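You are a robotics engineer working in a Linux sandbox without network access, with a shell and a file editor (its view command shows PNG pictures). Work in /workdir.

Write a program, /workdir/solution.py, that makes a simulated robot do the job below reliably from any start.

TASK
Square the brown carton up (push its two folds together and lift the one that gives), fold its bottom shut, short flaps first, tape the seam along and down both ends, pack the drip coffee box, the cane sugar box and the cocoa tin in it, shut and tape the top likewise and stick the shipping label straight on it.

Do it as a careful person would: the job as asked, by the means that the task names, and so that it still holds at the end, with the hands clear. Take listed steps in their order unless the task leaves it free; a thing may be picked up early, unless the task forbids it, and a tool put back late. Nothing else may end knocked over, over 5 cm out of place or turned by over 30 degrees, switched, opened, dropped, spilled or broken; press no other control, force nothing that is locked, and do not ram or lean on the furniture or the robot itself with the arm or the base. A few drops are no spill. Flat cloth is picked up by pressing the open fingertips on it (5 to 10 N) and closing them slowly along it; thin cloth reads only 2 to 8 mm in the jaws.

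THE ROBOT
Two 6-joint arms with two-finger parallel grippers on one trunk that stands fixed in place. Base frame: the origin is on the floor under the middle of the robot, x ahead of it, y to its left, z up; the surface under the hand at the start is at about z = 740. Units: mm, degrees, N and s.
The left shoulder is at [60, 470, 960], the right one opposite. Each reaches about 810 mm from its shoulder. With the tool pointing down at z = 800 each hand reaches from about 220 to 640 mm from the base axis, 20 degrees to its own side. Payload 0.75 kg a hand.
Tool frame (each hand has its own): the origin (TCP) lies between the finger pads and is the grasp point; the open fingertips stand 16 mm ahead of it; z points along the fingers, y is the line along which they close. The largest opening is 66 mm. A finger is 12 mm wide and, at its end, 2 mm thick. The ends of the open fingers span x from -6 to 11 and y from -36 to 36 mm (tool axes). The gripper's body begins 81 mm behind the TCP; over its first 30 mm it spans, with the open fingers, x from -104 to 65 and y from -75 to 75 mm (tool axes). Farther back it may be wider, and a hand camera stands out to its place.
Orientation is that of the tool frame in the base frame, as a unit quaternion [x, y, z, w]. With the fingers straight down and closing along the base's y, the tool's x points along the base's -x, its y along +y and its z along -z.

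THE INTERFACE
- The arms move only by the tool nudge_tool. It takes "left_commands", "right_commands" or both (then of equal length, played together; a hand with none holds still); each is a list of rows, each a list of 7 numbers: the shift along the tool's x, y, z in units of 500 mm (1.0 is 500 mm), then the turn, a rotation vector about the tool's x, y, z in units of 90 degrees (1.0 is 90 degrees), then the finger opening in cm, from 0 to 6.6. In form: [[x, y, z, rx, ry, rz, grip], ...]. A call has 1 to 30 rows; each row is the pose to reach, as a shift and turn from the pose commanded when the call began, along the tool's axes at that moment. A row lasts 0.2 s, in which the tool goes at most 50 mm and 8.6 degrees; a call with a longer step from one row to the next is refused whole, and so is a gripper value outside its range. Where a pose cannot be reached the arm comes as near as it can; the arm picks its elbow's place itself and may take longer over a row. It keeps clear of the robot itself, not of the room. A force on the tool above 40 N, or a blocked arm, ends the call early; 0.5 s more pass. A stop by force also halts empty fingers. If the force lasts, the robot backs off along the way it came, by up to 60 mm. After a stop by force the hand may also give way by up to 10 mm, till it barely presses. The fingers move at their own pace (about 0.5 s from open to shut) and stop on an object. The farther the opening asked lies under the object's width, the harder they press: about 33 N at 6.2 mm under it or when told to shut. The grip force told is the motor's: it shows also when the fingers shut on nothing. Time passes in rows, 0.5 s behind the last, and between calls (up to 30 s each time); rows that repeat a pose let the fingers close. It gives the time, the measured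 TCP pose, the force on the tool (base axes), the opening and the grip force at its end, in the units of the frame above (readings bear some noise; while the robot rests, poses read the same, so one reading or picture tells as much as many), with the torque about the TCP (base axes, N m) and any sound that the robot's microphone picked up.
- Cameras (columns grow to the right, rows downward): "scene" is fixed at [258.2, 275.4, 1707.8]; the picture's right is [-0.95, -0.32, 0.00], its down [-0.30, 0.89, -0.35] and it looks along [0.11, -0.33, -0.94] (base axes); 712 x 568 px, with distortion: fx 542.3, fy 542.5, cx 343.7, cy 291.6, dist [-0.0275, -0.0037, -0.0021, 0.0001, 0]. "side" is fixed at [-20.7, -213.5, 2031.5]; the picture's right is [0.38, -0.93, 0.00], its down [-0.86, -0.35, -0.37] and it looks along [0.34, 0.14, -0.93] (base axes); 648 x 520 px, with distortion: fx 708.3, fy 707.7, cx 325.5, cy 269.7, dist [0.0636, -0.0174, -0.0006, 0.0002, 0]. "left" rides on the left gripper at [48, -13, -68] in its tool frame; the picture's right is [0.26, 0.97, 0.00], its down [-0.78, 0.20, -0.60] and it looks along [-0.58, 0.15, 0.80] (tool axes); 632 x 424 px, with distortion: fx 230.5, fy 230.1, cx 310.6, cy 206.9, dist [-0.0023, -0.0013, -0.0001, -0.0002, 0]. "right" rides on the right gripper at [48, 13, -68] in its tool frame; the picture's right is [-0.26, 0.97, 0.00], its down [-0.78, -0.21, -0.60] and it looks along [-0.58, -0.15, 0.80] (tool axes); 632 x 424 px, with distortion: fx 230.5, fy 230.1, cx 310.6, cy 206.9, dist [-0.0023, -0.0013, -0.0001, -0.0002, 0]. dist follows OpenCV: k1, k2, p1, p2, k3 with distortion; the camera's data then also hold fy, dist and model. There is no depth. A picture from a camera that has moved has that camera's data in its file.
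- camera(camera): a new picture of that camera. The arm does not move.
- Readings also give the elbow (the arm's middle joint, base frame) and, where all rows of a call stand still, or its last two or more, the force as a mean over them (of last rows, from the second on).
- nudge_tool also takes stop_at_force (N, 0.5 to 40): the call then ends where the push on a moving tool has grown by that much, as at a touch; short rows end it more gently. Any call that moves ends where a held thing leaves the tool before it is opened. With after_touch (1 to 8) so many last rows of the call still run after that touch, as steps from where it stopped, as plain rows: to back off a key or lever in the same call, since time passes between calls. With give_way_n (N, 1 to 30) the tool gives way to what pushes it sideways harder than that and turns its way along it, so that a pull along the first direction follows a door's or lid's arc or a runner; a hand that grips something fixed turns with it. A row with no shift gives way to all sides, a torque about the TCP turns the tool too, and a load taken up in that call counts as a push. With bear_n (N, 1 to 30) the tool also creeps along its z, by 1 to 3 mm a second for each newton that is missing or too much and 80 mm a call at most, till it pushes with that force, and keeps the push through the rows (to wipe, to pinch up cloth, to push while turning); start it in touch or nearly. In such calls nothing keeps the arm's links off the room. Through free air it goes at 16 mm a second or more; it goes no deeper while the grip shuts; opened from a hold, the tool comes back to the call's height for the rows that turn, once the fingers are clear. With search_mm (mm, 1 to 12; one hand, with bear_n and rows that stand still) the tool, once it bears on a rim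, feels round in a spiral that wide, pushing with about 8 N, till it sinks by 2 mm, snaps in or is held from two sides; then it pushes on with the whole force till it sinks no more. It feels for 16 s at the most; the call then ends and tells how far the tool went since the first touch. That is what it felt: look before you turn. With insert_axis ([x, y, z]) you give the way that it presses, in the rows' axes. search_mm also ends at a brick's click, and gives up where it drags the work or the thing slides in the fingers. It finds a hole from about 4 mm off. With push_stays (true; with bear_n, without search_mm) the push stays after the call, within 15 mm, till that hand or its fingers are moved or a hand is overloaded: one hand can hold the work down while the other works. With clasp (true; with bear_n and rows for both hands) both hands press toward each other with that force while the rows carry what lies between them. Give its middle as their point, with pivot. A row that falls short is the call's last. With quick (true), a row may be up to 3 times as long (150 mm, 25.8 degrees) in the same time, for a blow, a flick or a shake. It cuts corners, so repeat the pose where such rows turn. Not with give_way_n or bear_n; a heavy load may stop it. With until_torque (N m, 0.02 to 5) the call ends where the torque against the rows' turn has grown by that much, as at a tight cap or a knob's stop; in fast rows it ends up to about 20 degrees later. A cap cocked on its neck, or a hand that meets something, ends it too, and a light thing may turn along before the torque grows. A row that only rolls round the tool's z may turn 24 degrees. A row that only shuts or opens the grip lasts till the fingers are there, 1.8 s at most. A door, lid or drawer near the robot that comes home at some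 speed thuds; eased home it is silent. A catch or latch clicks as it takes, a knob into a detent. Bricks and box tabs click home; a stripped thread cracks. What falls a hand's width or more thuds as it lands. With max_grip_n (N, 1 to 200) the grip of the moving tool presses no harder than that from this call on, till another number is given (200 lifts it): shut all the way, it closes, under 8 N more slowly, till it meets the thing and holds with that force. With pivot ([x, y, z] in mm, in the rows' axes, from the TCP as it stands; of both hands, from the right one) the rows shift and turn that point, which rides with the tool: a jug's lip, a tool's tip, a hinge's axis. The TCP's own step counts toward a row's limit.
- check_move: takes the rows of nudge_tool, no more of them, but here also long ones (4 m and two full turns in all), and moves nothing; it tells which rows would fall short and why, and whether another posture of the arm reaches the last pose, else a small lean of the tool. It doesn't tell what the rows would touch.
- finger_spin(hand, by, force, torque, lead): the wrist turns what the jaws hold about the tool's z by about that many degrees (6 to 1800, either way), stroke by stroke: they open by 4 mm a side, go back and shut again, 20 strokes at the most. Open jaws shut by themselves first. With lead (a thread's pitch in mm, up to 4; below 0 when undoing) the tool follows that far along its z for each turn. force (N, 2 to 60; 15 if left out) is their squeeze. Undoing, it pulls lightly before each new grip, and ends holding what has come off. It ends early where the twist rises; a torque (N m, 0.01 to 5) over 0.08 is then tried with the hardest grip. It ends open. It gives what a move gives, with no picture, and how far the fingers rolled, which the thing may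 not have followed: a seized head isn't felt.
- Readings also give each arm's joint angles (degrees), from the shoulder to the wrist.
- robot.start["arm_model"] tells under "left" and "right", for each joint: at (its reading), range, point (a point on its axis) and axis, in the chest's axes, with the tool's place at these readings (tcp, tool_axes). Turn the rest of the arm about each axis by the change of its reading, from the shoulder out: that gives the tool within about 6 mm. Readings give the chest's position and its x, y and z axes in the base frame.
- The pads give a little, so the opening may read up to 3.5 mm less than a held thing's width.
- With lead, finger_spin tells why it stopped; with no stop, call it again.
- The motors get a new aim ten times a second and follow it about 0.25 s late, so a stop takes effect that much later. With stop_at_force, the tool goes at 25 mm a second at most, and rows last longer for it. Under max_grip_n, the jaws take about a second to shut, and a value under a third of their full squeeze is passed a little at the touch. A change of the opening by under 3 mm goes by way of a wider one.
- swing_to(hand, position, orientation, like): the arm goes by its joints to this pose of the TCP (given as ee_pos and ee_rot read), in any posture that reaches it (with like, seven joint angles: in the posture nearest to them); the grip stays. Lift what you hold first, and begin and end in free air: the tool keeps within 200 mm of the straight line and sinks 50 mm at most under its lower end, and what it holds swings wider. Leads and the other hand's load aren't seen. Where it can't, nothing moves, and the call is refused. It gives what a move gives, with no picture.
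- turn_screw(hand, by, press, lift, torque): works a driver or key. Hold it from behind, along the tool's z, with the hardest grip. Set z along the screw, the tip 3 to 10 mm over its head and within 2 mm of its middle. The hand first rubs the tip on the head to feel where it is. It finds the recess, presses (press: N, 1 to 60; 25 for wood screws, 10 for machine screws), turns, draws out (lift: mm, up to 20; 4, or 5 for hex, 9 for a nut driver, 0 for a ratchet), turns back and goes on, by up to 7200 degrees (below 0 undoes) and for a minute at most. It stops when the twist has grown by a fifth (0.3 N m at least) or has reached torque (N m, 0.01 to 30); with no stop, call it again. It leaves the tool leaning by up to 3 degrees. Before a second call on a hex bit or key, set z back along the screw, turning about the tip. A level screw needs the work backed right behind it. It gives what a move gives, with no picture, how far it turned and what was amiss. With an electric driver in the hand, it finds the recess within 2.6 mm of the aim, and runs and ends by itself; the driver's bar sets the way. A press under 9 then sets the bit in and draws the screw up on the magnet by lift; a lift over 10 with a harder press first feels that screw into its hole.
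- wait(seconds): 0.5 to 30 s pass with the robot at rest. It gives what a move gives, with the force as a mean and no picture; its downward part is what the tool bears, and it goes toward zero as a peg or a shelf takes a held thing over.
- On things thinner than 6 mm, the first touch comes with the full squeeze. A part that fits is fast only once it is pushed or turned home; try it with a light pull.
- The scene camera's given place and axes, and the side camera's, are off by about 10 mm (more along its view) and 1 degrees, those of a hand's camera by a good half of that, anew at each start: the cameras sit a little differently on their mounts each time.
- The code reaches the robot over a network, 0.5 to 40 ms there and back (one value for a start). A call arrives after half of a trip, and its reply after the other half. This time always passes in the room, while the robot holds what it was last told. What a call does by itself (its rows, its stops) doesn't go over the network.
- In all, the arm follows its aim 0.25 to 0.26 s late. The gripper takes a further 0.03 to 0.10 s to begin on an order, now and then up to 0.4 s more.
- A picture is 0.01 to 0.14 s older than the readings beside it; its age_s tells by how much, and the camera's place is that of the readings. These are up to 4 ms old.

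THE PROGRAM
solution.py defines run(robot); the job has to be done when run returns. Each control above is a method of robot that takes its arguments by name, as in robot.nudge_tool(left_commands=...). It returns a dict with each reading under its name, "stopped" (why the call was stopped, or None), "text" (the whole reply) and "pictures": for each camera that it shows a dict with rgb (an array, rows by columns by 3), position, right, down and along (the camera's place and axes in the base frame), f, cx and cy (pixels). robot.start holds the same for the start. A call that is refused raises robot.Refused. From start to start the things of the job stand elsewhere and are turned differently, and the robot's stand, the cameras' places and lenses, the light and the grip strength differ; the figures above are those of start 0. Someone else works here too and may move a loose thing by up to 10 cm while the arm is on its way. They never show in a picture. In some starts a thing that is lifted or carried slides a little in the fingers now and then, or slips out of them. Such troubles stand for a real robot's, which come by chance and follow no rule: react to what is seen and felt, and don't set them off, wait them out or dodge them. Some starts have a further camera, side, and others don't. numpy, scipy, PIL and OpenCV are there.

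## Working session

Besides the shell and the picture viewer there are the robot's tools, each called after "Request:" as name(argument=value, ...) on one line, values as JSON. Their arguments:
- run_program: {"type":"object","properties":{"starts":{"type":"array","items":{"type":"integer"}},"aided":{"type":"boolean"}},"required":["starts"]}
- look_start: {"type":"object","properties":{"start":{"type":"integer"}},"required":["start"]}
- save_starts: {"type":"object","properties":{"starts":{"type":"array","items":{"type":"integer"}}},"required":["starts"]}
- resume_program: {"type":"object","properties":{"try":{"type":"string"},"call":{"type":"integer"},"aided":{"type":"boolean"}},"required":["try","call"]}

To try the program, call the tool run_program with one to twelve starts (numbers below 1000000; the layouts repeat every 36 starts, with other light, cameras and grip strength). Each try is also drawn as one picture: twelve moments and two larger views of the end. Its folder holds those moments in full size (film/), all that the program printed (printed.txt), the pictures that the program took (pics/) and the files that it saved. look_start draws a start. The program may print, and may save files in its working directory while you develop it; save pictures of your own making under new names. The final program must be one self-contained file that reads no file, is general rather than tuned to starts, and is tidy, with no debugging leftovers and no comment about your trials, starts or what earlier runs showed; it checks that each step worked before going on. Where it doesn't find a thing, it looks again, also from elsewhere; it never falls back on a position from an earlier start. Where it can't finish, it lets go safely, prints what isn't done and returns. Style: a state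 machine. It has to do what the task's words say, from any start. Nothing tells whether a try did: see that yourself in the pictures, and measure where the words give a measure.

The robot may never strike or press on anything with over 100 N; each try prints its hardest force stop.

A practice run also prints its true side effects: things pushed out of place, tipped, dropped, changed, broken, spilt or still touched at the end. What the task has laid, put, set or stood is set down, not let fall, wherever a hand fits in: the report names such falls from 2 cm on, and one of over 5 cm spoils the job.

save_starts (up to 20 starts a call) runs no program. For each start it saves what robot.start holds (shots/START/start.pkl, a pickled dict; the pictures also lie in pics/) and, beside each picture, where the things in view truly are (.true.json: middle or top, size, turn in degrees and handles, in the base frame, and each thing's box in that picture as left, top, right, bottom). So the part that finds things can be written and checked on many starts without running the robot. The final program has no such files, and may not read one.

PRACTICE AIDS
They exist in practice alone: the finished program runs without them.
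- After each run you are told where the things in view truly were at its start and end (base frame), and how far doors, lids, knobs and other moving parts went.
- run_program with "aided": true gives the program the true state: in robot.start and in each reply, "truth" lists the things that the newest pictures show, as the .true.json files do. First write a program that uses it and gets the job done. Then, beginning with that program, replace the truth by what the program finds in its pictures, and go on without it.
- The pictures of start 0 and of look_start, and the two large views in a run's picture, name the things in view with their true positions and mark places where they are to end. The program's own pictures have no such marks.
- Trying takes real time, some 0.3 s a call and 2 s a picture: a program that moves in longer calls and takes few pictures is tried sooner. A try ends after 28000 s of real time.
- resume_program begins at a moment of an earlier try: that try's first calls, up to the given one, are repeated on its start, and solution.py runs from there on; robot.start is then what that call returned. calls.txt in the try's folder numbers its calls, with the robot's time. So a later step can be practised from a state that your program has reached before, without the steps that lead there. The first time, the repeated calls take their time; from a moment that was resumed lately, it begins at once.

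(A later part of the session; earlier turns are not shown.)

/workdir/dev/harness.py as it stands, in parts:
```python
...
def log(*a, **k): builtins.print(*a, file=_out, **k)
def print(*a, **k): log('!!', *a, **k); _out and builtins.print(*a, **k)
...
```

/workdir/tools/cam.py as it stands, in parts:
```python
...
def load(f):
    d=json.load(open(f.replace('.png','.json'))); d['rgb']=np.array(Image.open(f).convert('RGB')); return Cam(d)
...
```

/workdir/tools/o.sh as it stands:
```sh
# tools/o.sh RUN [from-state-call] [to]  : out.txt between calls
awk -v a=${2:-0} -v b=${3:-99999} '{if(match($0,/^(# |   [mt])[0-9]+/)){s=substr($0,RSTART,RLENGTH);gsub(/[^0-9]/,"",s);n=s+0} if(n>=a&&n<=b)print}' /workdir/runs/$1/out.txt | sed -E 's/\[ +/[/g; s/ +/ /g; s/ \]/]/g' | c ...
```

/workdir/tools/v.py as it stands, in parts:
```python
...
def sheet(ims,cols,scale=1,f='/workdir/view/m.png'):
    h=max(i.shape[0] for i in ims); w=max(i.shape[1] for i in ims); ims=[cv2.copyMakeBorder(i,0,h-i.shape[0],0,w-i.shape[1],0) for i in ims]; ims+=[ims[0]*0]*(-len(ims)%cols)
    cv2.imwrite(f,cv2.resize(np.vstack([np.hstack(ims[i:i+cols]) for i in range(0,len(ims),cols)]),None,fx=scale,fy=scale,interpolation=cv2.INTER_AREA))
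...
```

Request:
run_program(starts=[9,11,28,5,14,35,6,24], aided=true)

```text
start 9: the program ran to its end; ended at 172 s after 121 calls; force stops 0; side effects: none; picture: runs/059_start9/film.png
truly, at the start (base frame, mm): brown carton middle [456.0, -91.0, 742.0], turned -100.0 degrees; drip coffee box middle [390.0, 138.0, 761.0], turned -171.0 degrees; brown carton inside top [412.0, -83.0, 818.0], turned -100.0 degrees; cane sugar box middle [378.0, 299.0, 755.0], turned -139.0 degrees; cocoa tin middle [576.0, 54.0, 760.0], turned -75.0 degrees; shipping label middle [585.0, 174.0, 815.0], turned -84.0 degrees; brown carton front bottom flap middle [368.0, -75.0, 742.0], turned to 0.0 degrees (shut 90.0, open 0.0); brown carton back bottom flap middle [341.0, -222.0, 751.0], turned to 0.0 degrees (shut 90.0, open 0.0); brown carton left bottom flap middle [377.0, -46.0, 748.0], turned to 0.0 degrees (shut 90.0, open 0.0); brown carton right bottom flap middle [340.0, -253.0, 744.0], turned to -0.0 degrees (shut 90.0, open 0.0); brown carton back wall middle [429.0, -238.0, 751.0], turned to 178.0 degrees (shut 90.0, open 0.0); brown carton left wall middle [461.0, -61.0, 748.0], turned to 2.0 degrees (shut 90.0, open 0.0); label feeder middle [617.0, 177.0, 777.0], turned -84.0 degrees; brown carton left top flap middle [545.0, -76.0, 748.0], turned to 0.0 degrees (shut 90.0, open 0.0); brown carton front top flap middle [543.0, -107.0, 742.0], turned to 0.0 degrees (shut 90.0, open 0.0); brown carton back top flap middle [516.0, -254.0, 751.0], turned to 0.0 degrees (shut 90.0, open 0.0)
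truly, at the end (base frame, mm): brown carton middle [456.0, -91.0, 742.0], turned -100.0 degrees; drip coffee box middle [503.0, 387.0, 761.0], turned -179.0 degrees; brown carton inside top [412.0, -83.0, 818.0], turned -100.0 degrees; cane sugar box middle [378.0, 299.0, 755.0], turned -139.0 degrees; cocoa tin middle [574.0, 50.0, 760.0], turned -75.0 degrees; shipping label middle [585.0, 174.0, 815.0], turned -84.0 degrees
truly, parts that move: brown carton front bottom flap turns from 90 (shut) to 0 (open) degrees: 0 at the start, 0 to 0 on the way, 0 at the end; brown carton back bottom flap turns from 90 (shut) to 0 (open) degrees: 0 at the start, 0 to 0 on the way, 0 at the end; brown carton left bottom flap turns from 90 (shut) to 0 (open) degrees: 0 at the start, 0 to 0 on the way, 0 at the end; brown carton right bottom flap turns from 90 (shut) to 0 (open) degrees: -0 at the start, -0 to -0 on the way, -0 at the end; brown carton back wall turns from 90 (shut) to 0 (open) degrees: 178 at the start, 178 to 178 on the way, 178 at the end; brown carton left wall turns from 90 (shut) to 0 (open) degrees: 2 at the start, 2 to 2 on the way, 2 at the end; brown carton left top flap turns from 90 (shut) to 0 (open) degrees: 0 at the start, 0 to 0 on the way, 0 at the end; brown carton front top flap turns from 90 (shut) to 0 (open) degrees: 0 at the start, 0 to 0 on the way, 0 at the end
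clear_table: a finger has landed on the cocoa tin
clear_table: a finger has landed on the cocoa tin
clear_table: a finger has landed on the cocoa tin

start 11: the program ran to its end; ended at 191 s after 126 calls; force stops 0; side effects: none; picture: runs/059_start11/film.png
truly, at the start (base frame, mm): brown carton middle [433.0, -197.0, 742.0], turned -90.0 degrees; drip coffee box middle [416.0, 12.0, 761.0], turned -29.0 degrees; brown carton inside top [388.0, -197.0, 818.0], turned -90.0 degrees; cane sugar box middle [358.0, 115.0, 755.0], turned 9.0 degrees; cocoa tin middle [550.0, -42.0, 760.0], turned 172.0 degrees; shipping label middle [531.0, 108.0, 815.0], turned -90.0 degrees; brown carton back wall middle [433.0, -347.0, 751.0], turned to 178.0 degrees (shut 90.0, open 0.0); brown carton back top flap middle [522.0, -347.0, 751.0], turned to 0.0 degrees (shut 90.0, open 0.0); brown carton back bottom flap middle [344.0, -347.0, 751.0], turned to 0.0 degrees (shut 90.0, open 0.0); brown carton front top flap middle [522.0, -197.0, 742.0], turned to 0.0 degrees (shut 90.0, open 0.0); brown carton left wall middle [433.0, -167.0, 748.0], turned to 2.0 degrees (shut 90.0, open 0.0); brown carton left top flap middle [518.0, -167.0, 748.0], turned to 0.0 degrees (shut 90.0, open 0.0); brown carton front bottom flap middle [344.0, -197.0, 742.0], turned to 0.0 degrees (shut 90.0, open 0.0); brown carton left bottom flap middle [348.0, -167.0, 748.0], turned to 0.0 degrees (shut 90.0, open 0.0); red tape gun middle [457.0, -608.0, 769.0], turned 10.0 degrees; label feeder middle [564.0, 108.0, 777.0], turned -90.0 degrees
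truly, at the end (base frame, mm): drip coffee box middle [524.0, 290.0, 761.0], turned 0.0 degrees; brown carton inside top [388.0, -197.0, 818.0], turned -90.0 degrees; cane sugar box middle [344.0, 307.0, 755.0], turned 0.0 degrees; cocoa tin middle [424.0, 213.0, 760.0], turned 165.0 degrees; shipping label middle [531.0, 108.0, 815.0], turned -90.0 degrees
truly, parts that move: brown carton back wall turns from 90 (shut) to 0 (open) degrees: 178 at the start, 178 to 178 on the way, 178 at the end; brown carton back top flap turns from 90 (shut) to 0 (open) degrees: 0 at the start, 0 to 0 on the way, 0 at the end; brown carton back bottom flap turns from 90 (shut) to 0 (open) degrees: 0 at the start, 0 to 0 on the way, 0 at the end; brown carton front top flap turns from 90 (shut) to 0 (open) degrees: 0 at the start, 0 to 0 on the way, 0 at the end; brown carton left wall turns from 90 (shut) to 0 (open) degrees: 2 at the start, 2 to 2 on the way, 2 at the end; brown carton left top flap turns from 90 (shut) to 0 (open) degrees: 0 at the start, 0 to 0 on the way, 0 at the end; brown carton front bottom flap turns from 90 (shut) to 0 (open) degrees: 0 at the start, 0 to 0 on the way, 0 at the end; brown carton left bottom flap turns from 90 (shut) to 0 (open) degrees: 0 at the start, 0 to 0 on the way, 0 at the end
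clear_table: the left arm has no room for this

start 28: the program ran to its end; ended at 201 s after 139 calls; force stops 0; side effects: none; picture: runs/059_start28/film.png
truly, at the start (base frame, mm): brown carton middle [378.0, -256.0, 742.0], turned -16.0 degrees; drip coffee box middle [403.0, 221.0, 761.0], turned -173.0 degrees; brown carton inside top [365.0, -299.0, 818.0], turned -16.0 degrees; cane sugar box middle [573.0, 12.0, 755.0], turned -164.0 degrees; cocoa tin middle [415.0, -46.0, 760.0], turned 32.0 degrees; shipping label middle [552.0, 148.0, 815.0], turned -86.0 degrees; brown carton back wall middle [522.0, -297.0, 751.0], turned to 178.0 degrees (shut 90.0, open 0.0); brown carton left wall middle [349.0, -248.0, 748.0], turned to 2.0 degrees (shut 90.0, open 0.0); brown carton back top flap middle [546.0, -211.0, 751.0], turned to 0.0 degrees (shut 90.0, open 0.0); brown carton front top flap middle [402.0, -171.0, 742.0], turned to 0.0 degrees (shut 90.0, open 0.0); brown carton left top flap middle [372.0, -166.0, 748.0], turned to 0.0 degrees (shut 90.0, open 0.0); brown carton back bottom flap middle [498.0, -382.0, 751.0], turned to 0.0 degrees (shut 90.0, open 0.0); brown carton front bottom flap middle [353.0, -342.0, 742.0], turned to 0.0 degrees (shut 90.0, open 0.0); brown carton left bottom flap middle [325.0, -330.0, 748.0], turned to 0.0 degrees (shut 90.0, open 0.0); brown carton right bottom flap middle [528.0, -387.0, 744.0], turned to -0.0 degrees (shut 90.0, open 0.0); label feeder middle [585.0, 151.0, 777.0], turned -86.0 degrees
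truly, at the end (base frame, mm): brown carton middle [378.0, -256.0, 742.0], turned -16.0 degrees; drip coffee box middle [335.0, 300.0, 761.0], turned -180.0 degrees; brown carton inside top [365.0, -299.0, 818.0], turned -16.0 degrees; cane sugar box middle [575.0, 302.0, 755.0], turned 180.0 degrees; cocoa tin middle [457.0, 300.0, 760.0], turned 89.0 degrees; shipping label middle [552.0, 148.0, 815.0], turned -86.0 degrees; filter bell middle [433.0, 670.0, 822.0], turned -90.0 degrees
truly, parts that move: brown carton back wall turns from 90 (shut) to 0 (open) degrees: 178 at the start, 178 to 178 on the way, 178 at the end; brown carton left wall turns from 90 (shut) to 0 (open) degrees: 2 at the start, 2 to 2 on the way, 2 at the end; brown carton back top flap turns from 90 (shut) to 0 (open) degrees: 0 at the start, 0 to 0 on the way, 0 at the end; brown carton front top flap turns from 90 (shut) to 0 (open) degrees: 0 at the start, 0 to 0 on the way, 0 at the end; brown carton left top flap turns from 90 (shut) to 0 (open) degrees: 0 at the start, 0 to 0 on the way, 0 at the end; brown carton back bottom flap turns from 90 (shut) to 0 (open) degrees: 0 at the start, 0 to 0 on the way, 0 at the end; brown carton front bottom flap turns from 90 (shut) to 0 (open) degrees: 0 at the start, 0 to 0 on the way, 0 at the end; brown carton left bottom flap turns from 90 (shut) to 0 (open) degrees: 0 at the start, 0 to 0 on the way, 0 at the end
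clear_table: it found no way there; nothing moved
clearing the hands: a place is out of the left arm's reach

start 5: the program ran to its end; ended at 172 s after 114 calls; force stops 0; side effects: none; picture: runs/059_start5/film.png
truly, at the start (base frame, mm): brown carton middle [369.0, -114.0, 742.0], turned -99.0 degrees; drip coffee box middle [415.0, 275.0, 761.0], turned 12.0 degrees; brown carton inside top [325.0, -106.0, 818.0], turned -99.0 degrees; cane sugar box middle [421.0, 144.0, 755.0], turned 179.0 degrees; cocoa tin middle [583.0, -57.0, 760.0], turned -129.0 degrees; shipping label middle [559.0, 182.0, 815.0], turned -78.0 degrees; brown carton left wall middle [374.0, -84.0, 748.0], turned to 2.0 degrees (shut 90.0, open 0.0); brown carton left bottom flap middle [290.0, -70.0, 748.0], turned to 0.0 degrees (shut 90.0, open 0.0); brown carton front bottom flap middle [281.0, -99.0, 742.0], turned to 0.0 degrees (shut 90.0, open 0.0); brown carton back wall middle [345.0, -262.0, 751.0], turned to 178.0 degrees (shut 90.0, open 0.0); brown carton back bottom flap middle [257.0, -247.0, 751.0], turned to 0.0 degrees (shut 90.0, open 0.0); brown carton left top flap middle [457.0, -98.0, 748.0], turned to 0.0 degrees (shut 90.0, open 0.0); label feeder middle [592.0, 188.0, 777.0], turned -78.0 degrees; brown carton front top flap middle [456.0, -128.0, 742.0], turned to 0.0 degrees (shut 90.0, open 0.0); brown carton back top flap middle [432.0, -276.0, 751.0], turned to 0.0 degrees (shut 90.0, open 0.0)
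truly, at the end (base frame, mm): brown carton middle [369.0, -114.0, 742.0], turned -99.0 degrees; drip coffee box middle [345.0, 384.0, 761.0], turned 1.0 degrees; brown carton inside top [325.0, -106.0, 818.0], turned -99.0 degrees; cane sugar box middle [483.0, 400.0, 755.0], turned -180.0 degrees; cocoa tin middle [325.0, 293.0, 760.0], turned -96.0 degrees; shipping label middle [559.0, 182.0, 815.0], turned -78.0 degrees
truly, parts that move: brown carton left wall turns from 90 (shut) to 0 (open) degrees: 2 at the start, 2 to 2 on the way, 2 at the end; brown carton left bottom flap turns from 90 (shut) to 0 (open) degrees: 0 at the start, 0 to 0 on the way, 0 at the end; brown carton front bottom flap turns from 90 (shut) to 0 (open) degrees: 0 at the start, 0 to 0 on the way, 0 at the end; brown carton back wall turns from 90 (shut) to 0 (open) degrees: 178 at the start, 178 to 178 on the way, 178 at the end; brown carton back bottom flap turns from 90 (shut) to 0 (open) degrees: 0 at the start, 0 to 0 on the way, 0 at the end; brown carton left top flap turns from 90 (shut) to 0 (open) degrees: 0 at the start, 0 to 0 on the way, 0 at the end; brown carton front top flap turns from 90 (shut) to 0 (open) degrees: 0 at the start, 0 to 0 on the way, 0 at the end; brown carton back top flap turns from 90 (shut) to 0 (open) degrees: 0 at the start, 0 to 0 on the way, 0 at the end

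start 14: the program ran to its end; ended at 161 s after 112 calls; force stops 0; side effects: none; picture: runs/059_start14/film.png
truly, at the start (base frame, mm): brown carton middle [450.0, -233.0, 742.0], turned -73.0 degrees; drip coffee box middle [377.0, -43.0, 761.0], turned -59.0 degrees; brown carton inside top [407.0, -246.0, 818.0], turned -73.0 degrees; cane sugar box middle [390.0, 131.0, 755.0], turned 124.0 degrees; cocoa tin middle [580.0, -39.0, 760.0], turned 51.0 degrees; shipping label middle [605.0, 122.0, 815.0], turned -55.0 degrees; brown carton front bottom flap middle [365.0, -259.0, 742.0], turned to 0.0 degrees (shut 90.0, open 0.0); brown carton left bottom flap middle [360.0, -229.0, 748.0], turned to 0.0 degrees (shut 90.0, open 0.0); brown carton back bottom flap middle [409.0, -403.0, 751.0], turned to 0.0 degrees (shut 90.0, open 0.0); brown carton left wall middle [441.0, -205.0, 748.0], turned to 2.0 degrees (shut 90.0, open 0.0); brown carton back wall middle [494.0, -377.0, 751.0], turned to 178.0 degrees (shut 90.0, open 0.0); brown carton right bottom flap middle [421.0, -430.0, 744.0], turned to -0.0 degrees (shut 90.0, open 0.0); brown carton right wall middle [503.0, -406.0, 744.0], turned to 2.0 degrees (shut 90.0, open 0.0); brown carton left top flap middle [522.0, -180.0, 748.0], turned to 0.0 degrees (shut 90.0, open 0.0); brown carton front top flap middle [535.0, -207.0, 742.0], turned to 0.0 degrees (shut 90.0, open 0.0); brown carton back top flap middle [579.0, -351.0, 751.0], turned to 0.0 degrees (shut 90.0, open 0.0)
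truly, at the end (base frame, mm): brown carton middle [450.0, -233.0, 742.0], turned -73.0 degrees; drip coffee box middle [492.0, 298.0, 761.0], turned 0.0 degrees; brown carton inside top [407.0, -246.0, 818.0], turned -73.0 degrees; cane sugar box middle [355.0, 298.0, 755.0], turned -180.0 degrees; cocoa tin middle [498.0, 209.0, 760.0], turned 52.0 degrees; shipping label middle [605.0, 122.0, 815.0], turned -55.0 degrees
truly, parts that move: brown carton front bottom flap turns from 90 (shut) to 0 (open) degrees: 0 at the start, 0 to 0 on the way, 0 at the end; brown carton left bottom flap turns from 90 (shut) to 0 (open) degrees: 0 at the start, 0 to 0 on the way, 0 at the end; brown carton back bottom flap turns from 90 (shut) to 0 (open) degrees: 0 at the start, 0 to 0 on the way, 0 at the end; brown carton left wall turns from 90 (shut) to 0 (open) degrees: 2 at the start, 2 to 2 on the way, 2 at the end; brown carton back wall turns from 90 (shut) to 0 (open) degrees: 178 at the start, 178 to 178 on the way, 178 at the end; brown carton right bottom flap turns from 90 (shut) to 0 (open) degrees: -0 at the start, -0 to -0 on the way, -0 at the end; brown carton right wall turns from 90 (shut) to 0 (open) degrees: 2 at the start, 2 to 2 on the way, 2 at the end; brown carton left top flap turns from 90 (shut) to 0 (open) degrees: 0 at the start, 0 to 0 on the way, 0 at the end

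start 35: the program ran to its end; ended at 298 s after 212 calls; force stops 0; side effects: none; picture: runs/059_start35/film.png
truly, at the start (base frame, mm): brown carton middle [358.0, -139.0, 742.0], turned -93.0 degrees; drip coffee box middle [326.0, 68.0, 761.0], turned -10.0 degrees; brown carton inside top [314.0, -137.0, 818.0], turned -93.0 degrees; cane sugar box middle [408.0, 183.0, 755.0], turned 107.0 degrees; cocoa tin middle [555.0, -44.0, 760.0], turned 37.0 degrees; shipping label middle [540.0, 159.0, 815.0], turned -86.0 degrees; brown carton left wall middle [360.0, -109.0, 748.0], turned to 2.0 degrees (shut 90.0, open 0.0); brown carton left bottom flap middle [275.0, -105.0, 748.0], turned to 0.0 degrees (shut 90.0, open 0.0); brown carton front bottom flap middle [270.0, -135.0, 742.0], turned to 0.0 degrees (shut 90.0, open 0.0); label feeder middle [572.0, 161.0, 777.0], turned -86.0 degrees; brown carton back wall middle [350.0, -289.0, 751.0], turned to 178.0 degrees (shut 90.0, open 0.0); brown carton back bottom flap middle [261.0, -284.0, 751.0], turned to 0.0 degrees (shut 90.0, open 0.0); brown carton left top flap middle [445.0, -114.0, 748.0], turned to 0.0 degrees (shut 90.0, open 0.0); brown carton front top flap middle [447.0, -144.0, 742.0], turned to 0.0 degrees (shut 90.0, open 0.0); brown carton back top flap middle [439.0, -294.0, 751.0], turned to 0.0 degrees (shut 90.0, open 0.0)
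truly, at the end (base frame, mm): brown carton middle [358.0, -139.0, 742.0], turned -93.0 degrees; drip coffee box middle [336.0, 340.0, 761.0], turned 1.0 degrees; brown carton inside top [314.0, -137.0, 818.0], turned -93.0 degrees; cane sugar box middle [408.0, 183.0, 755.0], turned 107.0 degrees; cocoa tin middle [457.0, 355.0, 760.0], turned 83.0 degrees; shipping label middle [540.0, 159.0, 815.0], turned -86.0 degrees
truly, parts that move: brown carton left wall turns from 90 (shut) to 0 (open) degrees: 2 at the start, 2 to 2 on the way, 2 at the end; brown carton left bottom flap turns from 90 (shut) to 0 (open) degrees: 0 at the start, 0 to 0 on the way, 0 at the end; brown carton front bottom flap turns from 90 (shut) to 0 (open) degrees: 0 at the start, 0 to 0 on the way, 0 at the end; brown carton back wall turns from 90 (shut) to 0 (open) degrees: 178 at the start, 178 to 178 on the way, 178 at the end; brown carton back bottom flap turns from 90 (shut) to 0 (open) degrees: 0 at the start, 0 to 0 on the way, 0 at the end; brown carton left top flap turns from 90 (shut) to 0 (open) degrees: 0 at the start, 0 to 0 on the way, 0 at the end; brown carton front top flap turns from 90 (shut) to 0 (open) degrees: 0 at the start, 0 to 0 on the way, 0 at the end; brown carton back top flap turns from 90 (shut) to 0 (open) degrees: 0 at the start, 0 to 0 on the way, 0 at the end
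clear_table: the cane sugar box does not stay where it was seen
clear_table: the cane sugar box does not stay where it was seen
clear_table: the cane sugar box does not stay where it was seen

start 6: the program ran to its end; ended at 147 s after 106 calls; force stops 0; side effects: none; picture: runs/059_start6/film.png
truly, at the start (base frame, mm): brown carton middle [363.0, -234.0, 742.0], turned -104.0 degrees; drip coffee box middle [334.0, 21.0, 761.0], turned 70.0 degrees; brown carton inside top [320.0, -223.0, 818.0], turned -104.0 degrees; cane sugar box middle [476.0, -62.0, 755.0], turned 169.0 degrees; cocoa tin middle [331.0, 163.0, 760.0], turned 91.0 degrees; shipping label middle [459.0, 145.0, 815.0], turned -87.0 degrees; brown carton back top flap middle [413.0, -401.0, 751.0], turned to 0.0 degrees (shut 90.0, open 0.0); brown carton back wall middle [327.0, -379.0, 751.0], turned to 178.0 degrees (shut 90.0, open 0.0); brown carton front top flap middle [450.0, -255.0, 742.0], turned to 0.0 degrees (shut 90.0, open 0.0); brown carton left top flap middle [453.0, -225.0, 748.0], turned to 0.0 degrees (shut 90.0, open 0.0); brown carton back bottom flap middle [241.0, -358.0, 751.0], turned to 0.0 degrees (shut 90.0, open 0.0); brown carton left wall middle [371.0, -205.0, 748.0], turned to 2.0 degrees (shut 90.0, open 0.0); label feeder middle [492.0, 147.0, 777.0], turned -87.0 degrees; red tape gun middle [486.0, -593.0, 769.0], turned -8.0 degrees; brown carton front bottom flap middle [277.0, -213.0, 742.0], turned to 0.0 degrees (shut 90.0, open 0.0); brown carton left bottom flap middle [288.0, -184.0, 748.0], turned to 0.0 degrees (shut 90.0, open 0.0)
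truly, at the end (base frame, mm): brown carton middle [363.0, -234.0, 742.0], turned -104.0 degrees; drip coffee box middle [458.0, 296.0, 761.0], turned -179.0 degrees; brown carton inside top [320.0, -223.0, 818.0], turned -104.0 degrees; cane sugar box middle [579.0, 270.0, 755.0], turned 145.0 degrees; cocoa tin middle [318.0, 277.0, 760.0], turned 95.0 degrees; shipping label middle [459.0, 145.0, 815.0], turned -87.0 degrees
truly, parts that move: brown carton back top flap turns from 90 (shut) to 0 (open) degrees: 0 at the start, 0 to 0 on the way, 0 at the end; brown carton back wall turns from 90 (shut) to 0 (open) degrees: 178 at the start, 178 to 178 on the way, 178 at the end; brown carton front top flap turns from 90 (shut) to 0 (open) degrees: 0 at the start, 0 to 0 on the way, 0 at the end; brown carton left top flap turns from 90 (shut) to 0 (open) degrees: 0 at the start, 0 to 0 on the way, 0 at the end; brown carton back bottom flap turns from 90 (shut) to 0 (open) degrees: 0 at the start, 0 to 0 on the way, 0 at the end; brown carton left wall turns from 90 (shut) to 0 (open) degrees: 2 at the start, 2 to 2 on the way, 2 at the end; brown carton front bottom flap turns from 90 (shut) to 0 (open) degrees: 0 at the start, 0 to 0 on the way, 0 at the end; brown carton left bottom flap turns from 90 (shut) to 0 (open) degrees: 0 at the start, 0 to 0 on the way, 0 at the end

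start 24: the program ran to its end; ended at 153 s after 105 calls; force stops 0; side effects: none; picture: runs/059_start24/film.png
truly, at the start (base frame, mm): brown carton middle [435.0, -163.0, 742.0], turned -97.0 degrees; drip coffee box middle [256.0, 26.0, 761.0], turned -162.0 degrees; brown carton inside top [391.0, -157.0, 818.0], turned -97.0 degrees; cane sugar box middle [390.0, 54.0, 755.0], turned -16.0 degrees; cocoa tin middle [311.0, 159.0, 760.0], turned 67.0 degrees; shipping label middle [436.0, 169.0, 815.0], turned -84.0 degrees; brown carton back wall middle [416.0, -311.0, 751.0], turned to 178.0 degrees (shut 90.0, open 0.0); brown carton back top flap middle [504.0, -323.0, 751.0], turned to 0.0 degrees (shut 90.0, open 0.0); brown carton back bottom flap middle [328.0, -300.0, 751.0], turned to 0.0 degrees (shut 90.0, open 0.0); brown carton front top flap middle [523.0, -174.0, 742.0], turned to 0.0 degrees (shut 90.0, open 0.0); brown carton left wall middle [439.0, -133.0, 748.0], turned to 2.0 degrees (shut 90.0, open 0.0); brown carton left top flap middle [523.0, -143.0, 748.0], turned to 0.0 degrees (shut 90.0, open 0.0); leaflet middle [691.0, -219.0, 873.0], turned -100.0 degrees; brown carton front bottom flap middle [347.0, -151.0, 742.0], turned to 0.0 degrees (shut 90.0, open 0.0); brown carton left bottom flap middle [355.0, -122.0, 748.0], turned to 0.0 degrees (shut 90.0, open 0.0); label feeder middle [469.0, 172.0, 777.0], turned -84.0 degrees
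truly, at the end (base frame, mm): brown carton middle [435.0, -163.0, 742.0], turned -97.0 degrees; drip coffee box middle [448.0, 355.0, 761.0], turned 1.0 degrees; brown carton inside top [391.0, -157.0, 818.0], turned -97.0 degrees; cane sugar box middle [584.0, 339.0, 755.0], turned 0.0 degrees; cocoa tin middle [327.0, 355.0, 760.0], turned 119.0 degrees; shipping label middle [436.0, 169.0, 815.0], turned -84.0 degrees
truly, parts that move: brown carton back wall turns from 90 (shut) to 0 (open) degrees: 178 at the start, 178 to 178 on the way, 178 at the end; brown carton back top flap turns from 90 (shut) to 0 (open) degrees: 0 at the start, 0 to 0 on the way, 0 at the end; brown carton back bottom flap turns from 90 (shut) to 0 (open) degrees: 0 at the start, 0 to 0 on the way, 0 at the end; brown carton front top flap turns from 90 (shut) to 0 (open) degrees: 0 at the start, 0 to 0 on the way, 0 at the end; brown carton left wall turns from 90 (shut) to 0 (open) degrees: 2 at the start, 2 to 2 on the way, 2 at the end; brown carton left top flap turns from 90 (shut) to 0 (open) degrees: 0 at the start, 0 to 0 on the way, 0 at the end; brown carton front bottom flap turns from 90 (shut) to 0 (open) degrees: 0 at the start, 0 to 0 on the way, 0 at the end; brown carton left bottom flap turns from 90 (shut) to 0 (open) degrees: 0 at the start, 0 to 0 on the way, 0 at the end
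```

```bash
cd /workdir && W=120 tools/o.sh 059_start9 70 92 | grep -v " find "; echo; W=120 tools/o.sh 059_start11 56 126 | grep -v "^ m\| find "; echo; W=120 tools/o.sh 059_start28 80 139 | grep -v " find " | head -40; echo; W=120 tools/o.sh 059_start35 50 90 | head -40
```

```text
# 71 clear_table t=93 real=155
 enter 71 left room 0 option [5] [39 45 56 0 47 0]
 m73 l [569 50 813] e[-3 -4 -1] F[-7 7 0] g66 
 = cocoa tin [574.7 54.6] err [-1.3 0.6] 0
 m76 l [578 54 792] e[3 0 2] F[-4 2 1] g66 
 m77 l [578 51 777] e[4 -3 11] F[-5 2 10] g66 
 m78 l [576 56 791] e[1 2 1] F[0 0 -3] g66 
 m79 l [579 58 794] e[1 0 4] F[4 -4 -2] g66 
 m80 l [579 53 779] e[1 -5 13] F[-6 3 10] g66 
 m81 l [579 59 792] e[1 1 2] F[3 -1 -2] g66 
 m82 l [572 49 795] e[1 -1 5] F[2 -1 -2] g66 
 m83 l [573 48 773] e[1 -3 7] F[2 -3 7] g66 
 m84 l [571 47 795] e[-1 -4 5] F[2 -2 -2] g66 
!! clear_table: a finger has landed on the cocoa tin
 m85 l [562 53 904] e[-3 -3 1] F[-8 7 -1] g66 
# 87 clear_table t=118 real=194
 enter 87 left room -1 option [5] [39 45 55 0 47 0]
 m90 l [571 54 815] e[-4 -1 1] F[-8 9 0] g66 
 = cocoa tin [572.5 52.9] err [-1.5 -0.1] 0

 = cane sugar box [362.6 312.7] err [18.6 5.7] 1
# 68 clear_table t=89 real=145
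 enter 68 left room 13 option [2] [57 29 84 -22 39 40]
 = drip coffee box [415.4 18.] err [-0.6 6.] -0
 = drip coffee box [520.8 296.3] err [-3.2 6.3] 0
# 85 clear_table t=117 real=196
 enter 85 left room -2 option [10] [46 47 60 0 26 0]
 MOVED 87 cocoa tin [550. -42. 760.] -> [604. -44. 760.]
 = cocoa tin [605.5 -37.7] err [1.5 6.3] -0
 enter 90 left room -17 option [15] [43 53 55 0 12 0]
!! clear_table: the left arm has no room for this
# 92 clear_table t=131 real=224
 enter 92 right room 6 option [15] [38 43 76 0 2 0]
 = cocoa tin [603.2 -38.] err [-0.8 6.] 0
 = cocoa tin [367.2 21.8] err [-0.8 4.8] 0
# 111 clear_table t=164 real=278
 enter 111 left room 14 option [0] [56 30 79 0 54 0]
 = cocoa tin [366.1 23.4] err [-1.9 6.4] 0
 = cocoa tin [418.9 220.3] err [-5.1 7.3] -0
# 125 clear_table t=189 real=318
# 125 lay_out t=189 real=318
# 126 end t=190 real=320

# 81 clear_table t=112 real=185
 enter 83 right room 3 option [14] [46 46 72 -76 12 82]
 m86 r [577 8 806] e[-1 2 2] F[-5 -6 1] g66 
 m89 r [576 8 876] e[-1 2 0] F[4 4 -3] g66 
 = cane sugar box [575.3 4.1] err [2.3 -7.9] 0
 enter 94 right room 3 option [14] [46 45 74 -78 10 84]
 REFUSED 96 it found no way there; nothing moved
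 REFUSED 98 it found no way there; nothing moved
 REFUSED 100 it found no way there; nothing moved
!! clear_table: it found no way there; nothing moved
 m100 l [510 58 929] e[-1 -2 1] F[-4 5 -2] g64 r [608 -64 1010] e[-3 4 2] F[-3 -4 1] g66 
!! clearing the hands: a place is out of the left arm's reach
# 103 clear_table t=141 real=229
 enter 103 right room 3 option [14] [46 45 74 -78 10 84]
 m106 r [575 2 807] e[0 -2 3] F[-4 -4 2] g66 
 = cane sugar box [574.5 8.8] err [1.5 -3.2] 0
 m109 r [574 10 781] e[-1 1 1] F[-3 -5 3] g66 
 m110 r [573 10 757] e[-2 1 1] F[-2 -3 3] g66 
 m111 r [574 11 757] e[0 2 1] F[-4 -6 4] g43 
 m112 r [367 20 861] e[-3 0 0] F[2 5 -3] g43 
 m113 r [367 21 838] e[-3 1 -3] F[0 1 0] g43 
 m114 r [367 23 758] e[-3 3 2] F[-1 -5 3] g43 
 m115 r [367 24 756] e[-3 4 0] F[-1 -3 2] g52 
 m116 r [368 23 863] e[-2 3 2] F[1 0 -2] g66 
 = cane sugar box [365.5 20.5] err [1.5 -4.5] -0
# 123 clear_table t=172 real=276
 enter 123 left room 14 option [0] [62 39 65 -17 72 81]
 m126 l [367 21 806] e[2 0 2] F[-4 6 0] g64 
 = cane sugar box [364.3 21.4] err [0.3 -3.6] 0
 m129 l [366 23 781] e[2 1 1] F[1 0 1] g64 
 m130 l [366 22 757] e[2 1 1] F[2 0 2] g64 
 m131 l [366 23 756] e[2 2 0] F[2 -2 7] g41 
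 m132 l [579 298 860] e[-1 3 -1] F[-5 2 -1] g41 
 m133 l [578 296 841] e[-2 1 0] F[-7 3 -1] g41 
 m134 l [580 297 757] e[0 2 1] F[0 -1 3] g41 
 m135 l [579 297 754] e[-1 2 -2] F[0 0 1] g52 
 m136 l [581 296 861] e[1 1 0] F[6 -2 -1] g66 
 = cane sugar box [578.7 295.1] err [3.7 -6.9] -0
# 138 clear_table t=199 real=319
# 138 lay_out t=199 real=319

# 55 clear_table t=63 real=106
 enter 55 left room 12 option [6] [20 17 127 -80 -45 42]
 m58 l [413 182 805] e[-1 -1 1] F[-3 2 2] g66 
 find [60] yellow q 0.46 [413.5 181.7 -73.2] 0.2s
 find [60] yellow q 0.25 [447.7 190.9 -155.7] 0.2s
 m61 l [414 184 876] e[0 0 0] F[3 -2 -2] g66 
 find [66] yellow q 0.95 [413.5 182.7 -73.] 0.0s
 find [66] yellow q 0.72 [411. 184.1 -73.6] 0.1s
 = cane sugar box [413.5 182.7] err [5.5 -0.3] -0
 enter 66 left room 12 option [6] [20 17 127 -79 -45 42]
 m69 l [413 183 804] e[-1 0 0] F[-3 1 2] g66 
 find [71] yellow q 0.48 [413.8 181.6 -73.2] 0.2s
 find [71] yellow q 0.25 [447.6 191.5 -154.9] 0.2s
 m72 l [413 183 877] e[-1 0 1] F[3 -2 -2] g66 
 find [76] yellow q 0.97 [413.3 182.9 -73.1] 0.1s
 find [76] yellow q 0.77 [410.8 184.5 -73.7] 0.2s
 = cane sugar box [413.3 182.9] err [5.3 -0.1] -0
 enter 76 left room 12 option [6] [20 17 127 -79 -45 42]
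 m79 l [414 183 804] e[1 0 0] F[-1 2 2] g66 
 find [81] yellow q 0.44 [413.5 181.6 -73.2] 0.2s
 find [81] yellow q 0.25 [448.1 188.4 -158.9] 0.2s
 m82 l [414 184 876] e[1 1 0] F[4 -2 -1] g66 
 find [86] yellow q 0.97 [413.3 182.9 -73.1] 0.0s
 find [86] yellow q 0.76 [410.6 184.4 -73.7] 0.2s
 = cane sugar box [413.3 182.9] err [5.3 -0.1] -0
 enter 86 left room 12 option [6] [20 17 127 -79 -45 42]
 m89 l [413 182 805] e[-1 -1 1] F[-3 1 2] g66 
 find [91] yellow q 0.43 [413.6 181.5 -73.1] 0.2s
 find [91] yellow q 0.26 [447.9 191.6 -156.] 0.2s
```

```bash
cd /workdir && python3 -c "
exec(open('tools/v.py').read())
g=lambda r,n: cv2.imread(sorted(glob.glob(f'runs/{r}/see_*.jpg'),key=lambda f:abs(int(f[-8:-4])-n))[0])
sheet([g('059_start35',60),g('059_start28',88),g('059_start11',68),g('059_start9',75)],2,1)
"; W=120 tools/o.sh 059_start28 83 102 | grep  " find "; W=120 tools/o.sh 059_start11 56 68 | grep  " find \|^ m"; python3 - <<'E'
import pickle
L,P=pickle.load(open('/workdir/runs/059_start28/log.pkl','rb'))
for k,n,r in L:
    if 88<=k<=103: print(k,n,r.get('left_ee_pos'),r.get('right_joint angles'),r.get('right_ee_pos'))
E
```

```text
 find [88] yellow q 0.48 [573.5 7.9 16.2] 0.2s
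 find [88] yellow q 0.10 [565.5 -1.6 -31.9] 0.2s
 find [94] yellow q 0.91 [575.3 4.1 16.2] 0.1s
 find [94] yellow q 0.77 [570.7 9.9 16.9] 0.1s
 m58 l [357 122 780] e[1 1 0] F[1 -1 1] g62 
 m59 l [356 122 757] e[1 1 1] F[0 0 1] g62 
 m60 l [357 122 756] e[1 1 0] F[0 0 5] g41 
 m61 l [339 312 859] e[-1 2 -2] F[3 -3 -3] g41 
 m62 l [339 312 840] e[-1 2 -1] F[-3 1 0] g41 
 m63 l [340 312 757] e[0 2 1] F[2 0 1] g41 
 m64 l [341 313 756] e[1 3 0] F[0 -1 2] g52 
 m65 l [340 309 860] e[0 -1 -1] F[3 -1 -1] g66 
 find [67] yellow q 0.90 [362.6 312.7 0.5] 0.1s
 find [67] yellow q 0.45 [321.9 312.3 -4.8] 0.1s
88 camera None None None
89 nudge_tool [439.6, 441.2, 1213.5] [45.5, 45.7, 0.0, 71.7, -70.9, 10.9, 81.4] [569.7, -1.7, 887.9]
90 swing_to [439.5, 441.3, 1213.3] [24.1, -12.1, 0.0, 87.7, -34.2, 30.1, 41.1] [515.7, -327.6, 1303.1]
91 swing_to [439.4, 441.4, 1213.2] [4.3, -24.9, 0.0, 99.9, 3.1, 48.9, 0.6] [441.9, -433.0, 1223.3]
92 swing_to [511.1, 65.8, 940.8] [4.2, -25.0, 0.0, 100.0, 3.2, 49.0, 0.4] [441.1, -433.4, 1223.6]
93 wait [511.4, 65.6, 940.7] [4.2, -25.0, 0.0, 100.0, 3.2, 49.0, 0.4] [441.0, -433.4, 1223.5]
94 camera None None None
95 swing_to [511.5, 65.5, 940.9] [24.2, -11.9, 0.0, 87.5, -34.8, 28.9, 41.4] [516.8, -324.9, 1307.1]
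97 swing_to [511.6, 65.4, 940.9] [34.8, 16.3, 0.0, 80.7, -56.0, 18.8, 64.1] [601.5, -158.3, 1135.9]
99 swing_to [511.8, 65.1, 940.9] [40.1, 30.5, 0.0, 77.2, -66.0, 13.6, 74.9] [599.0, -72.3, 1020.2]
101 swing_to [440.5, 440.5, 1215.0] [40.1, 30.6, 0.0, 77.1, -66.5, 13.6, 75.2] [599.5, -71.8, 1021.1]
102 swing_to [440.4, 440.8, 1214.1] [24.2, -12.0, 0.0, 87.7, -30.4, 31.5, 36.5] [514.0, -324.4, 1294.7]
103 swing_to [440.3, 441.0, 1213.9] [4.1, -25.1, 0.0, 100.2, 3.4, 48.5, 0.1] [441.4, -433.5, 1223.3]
```

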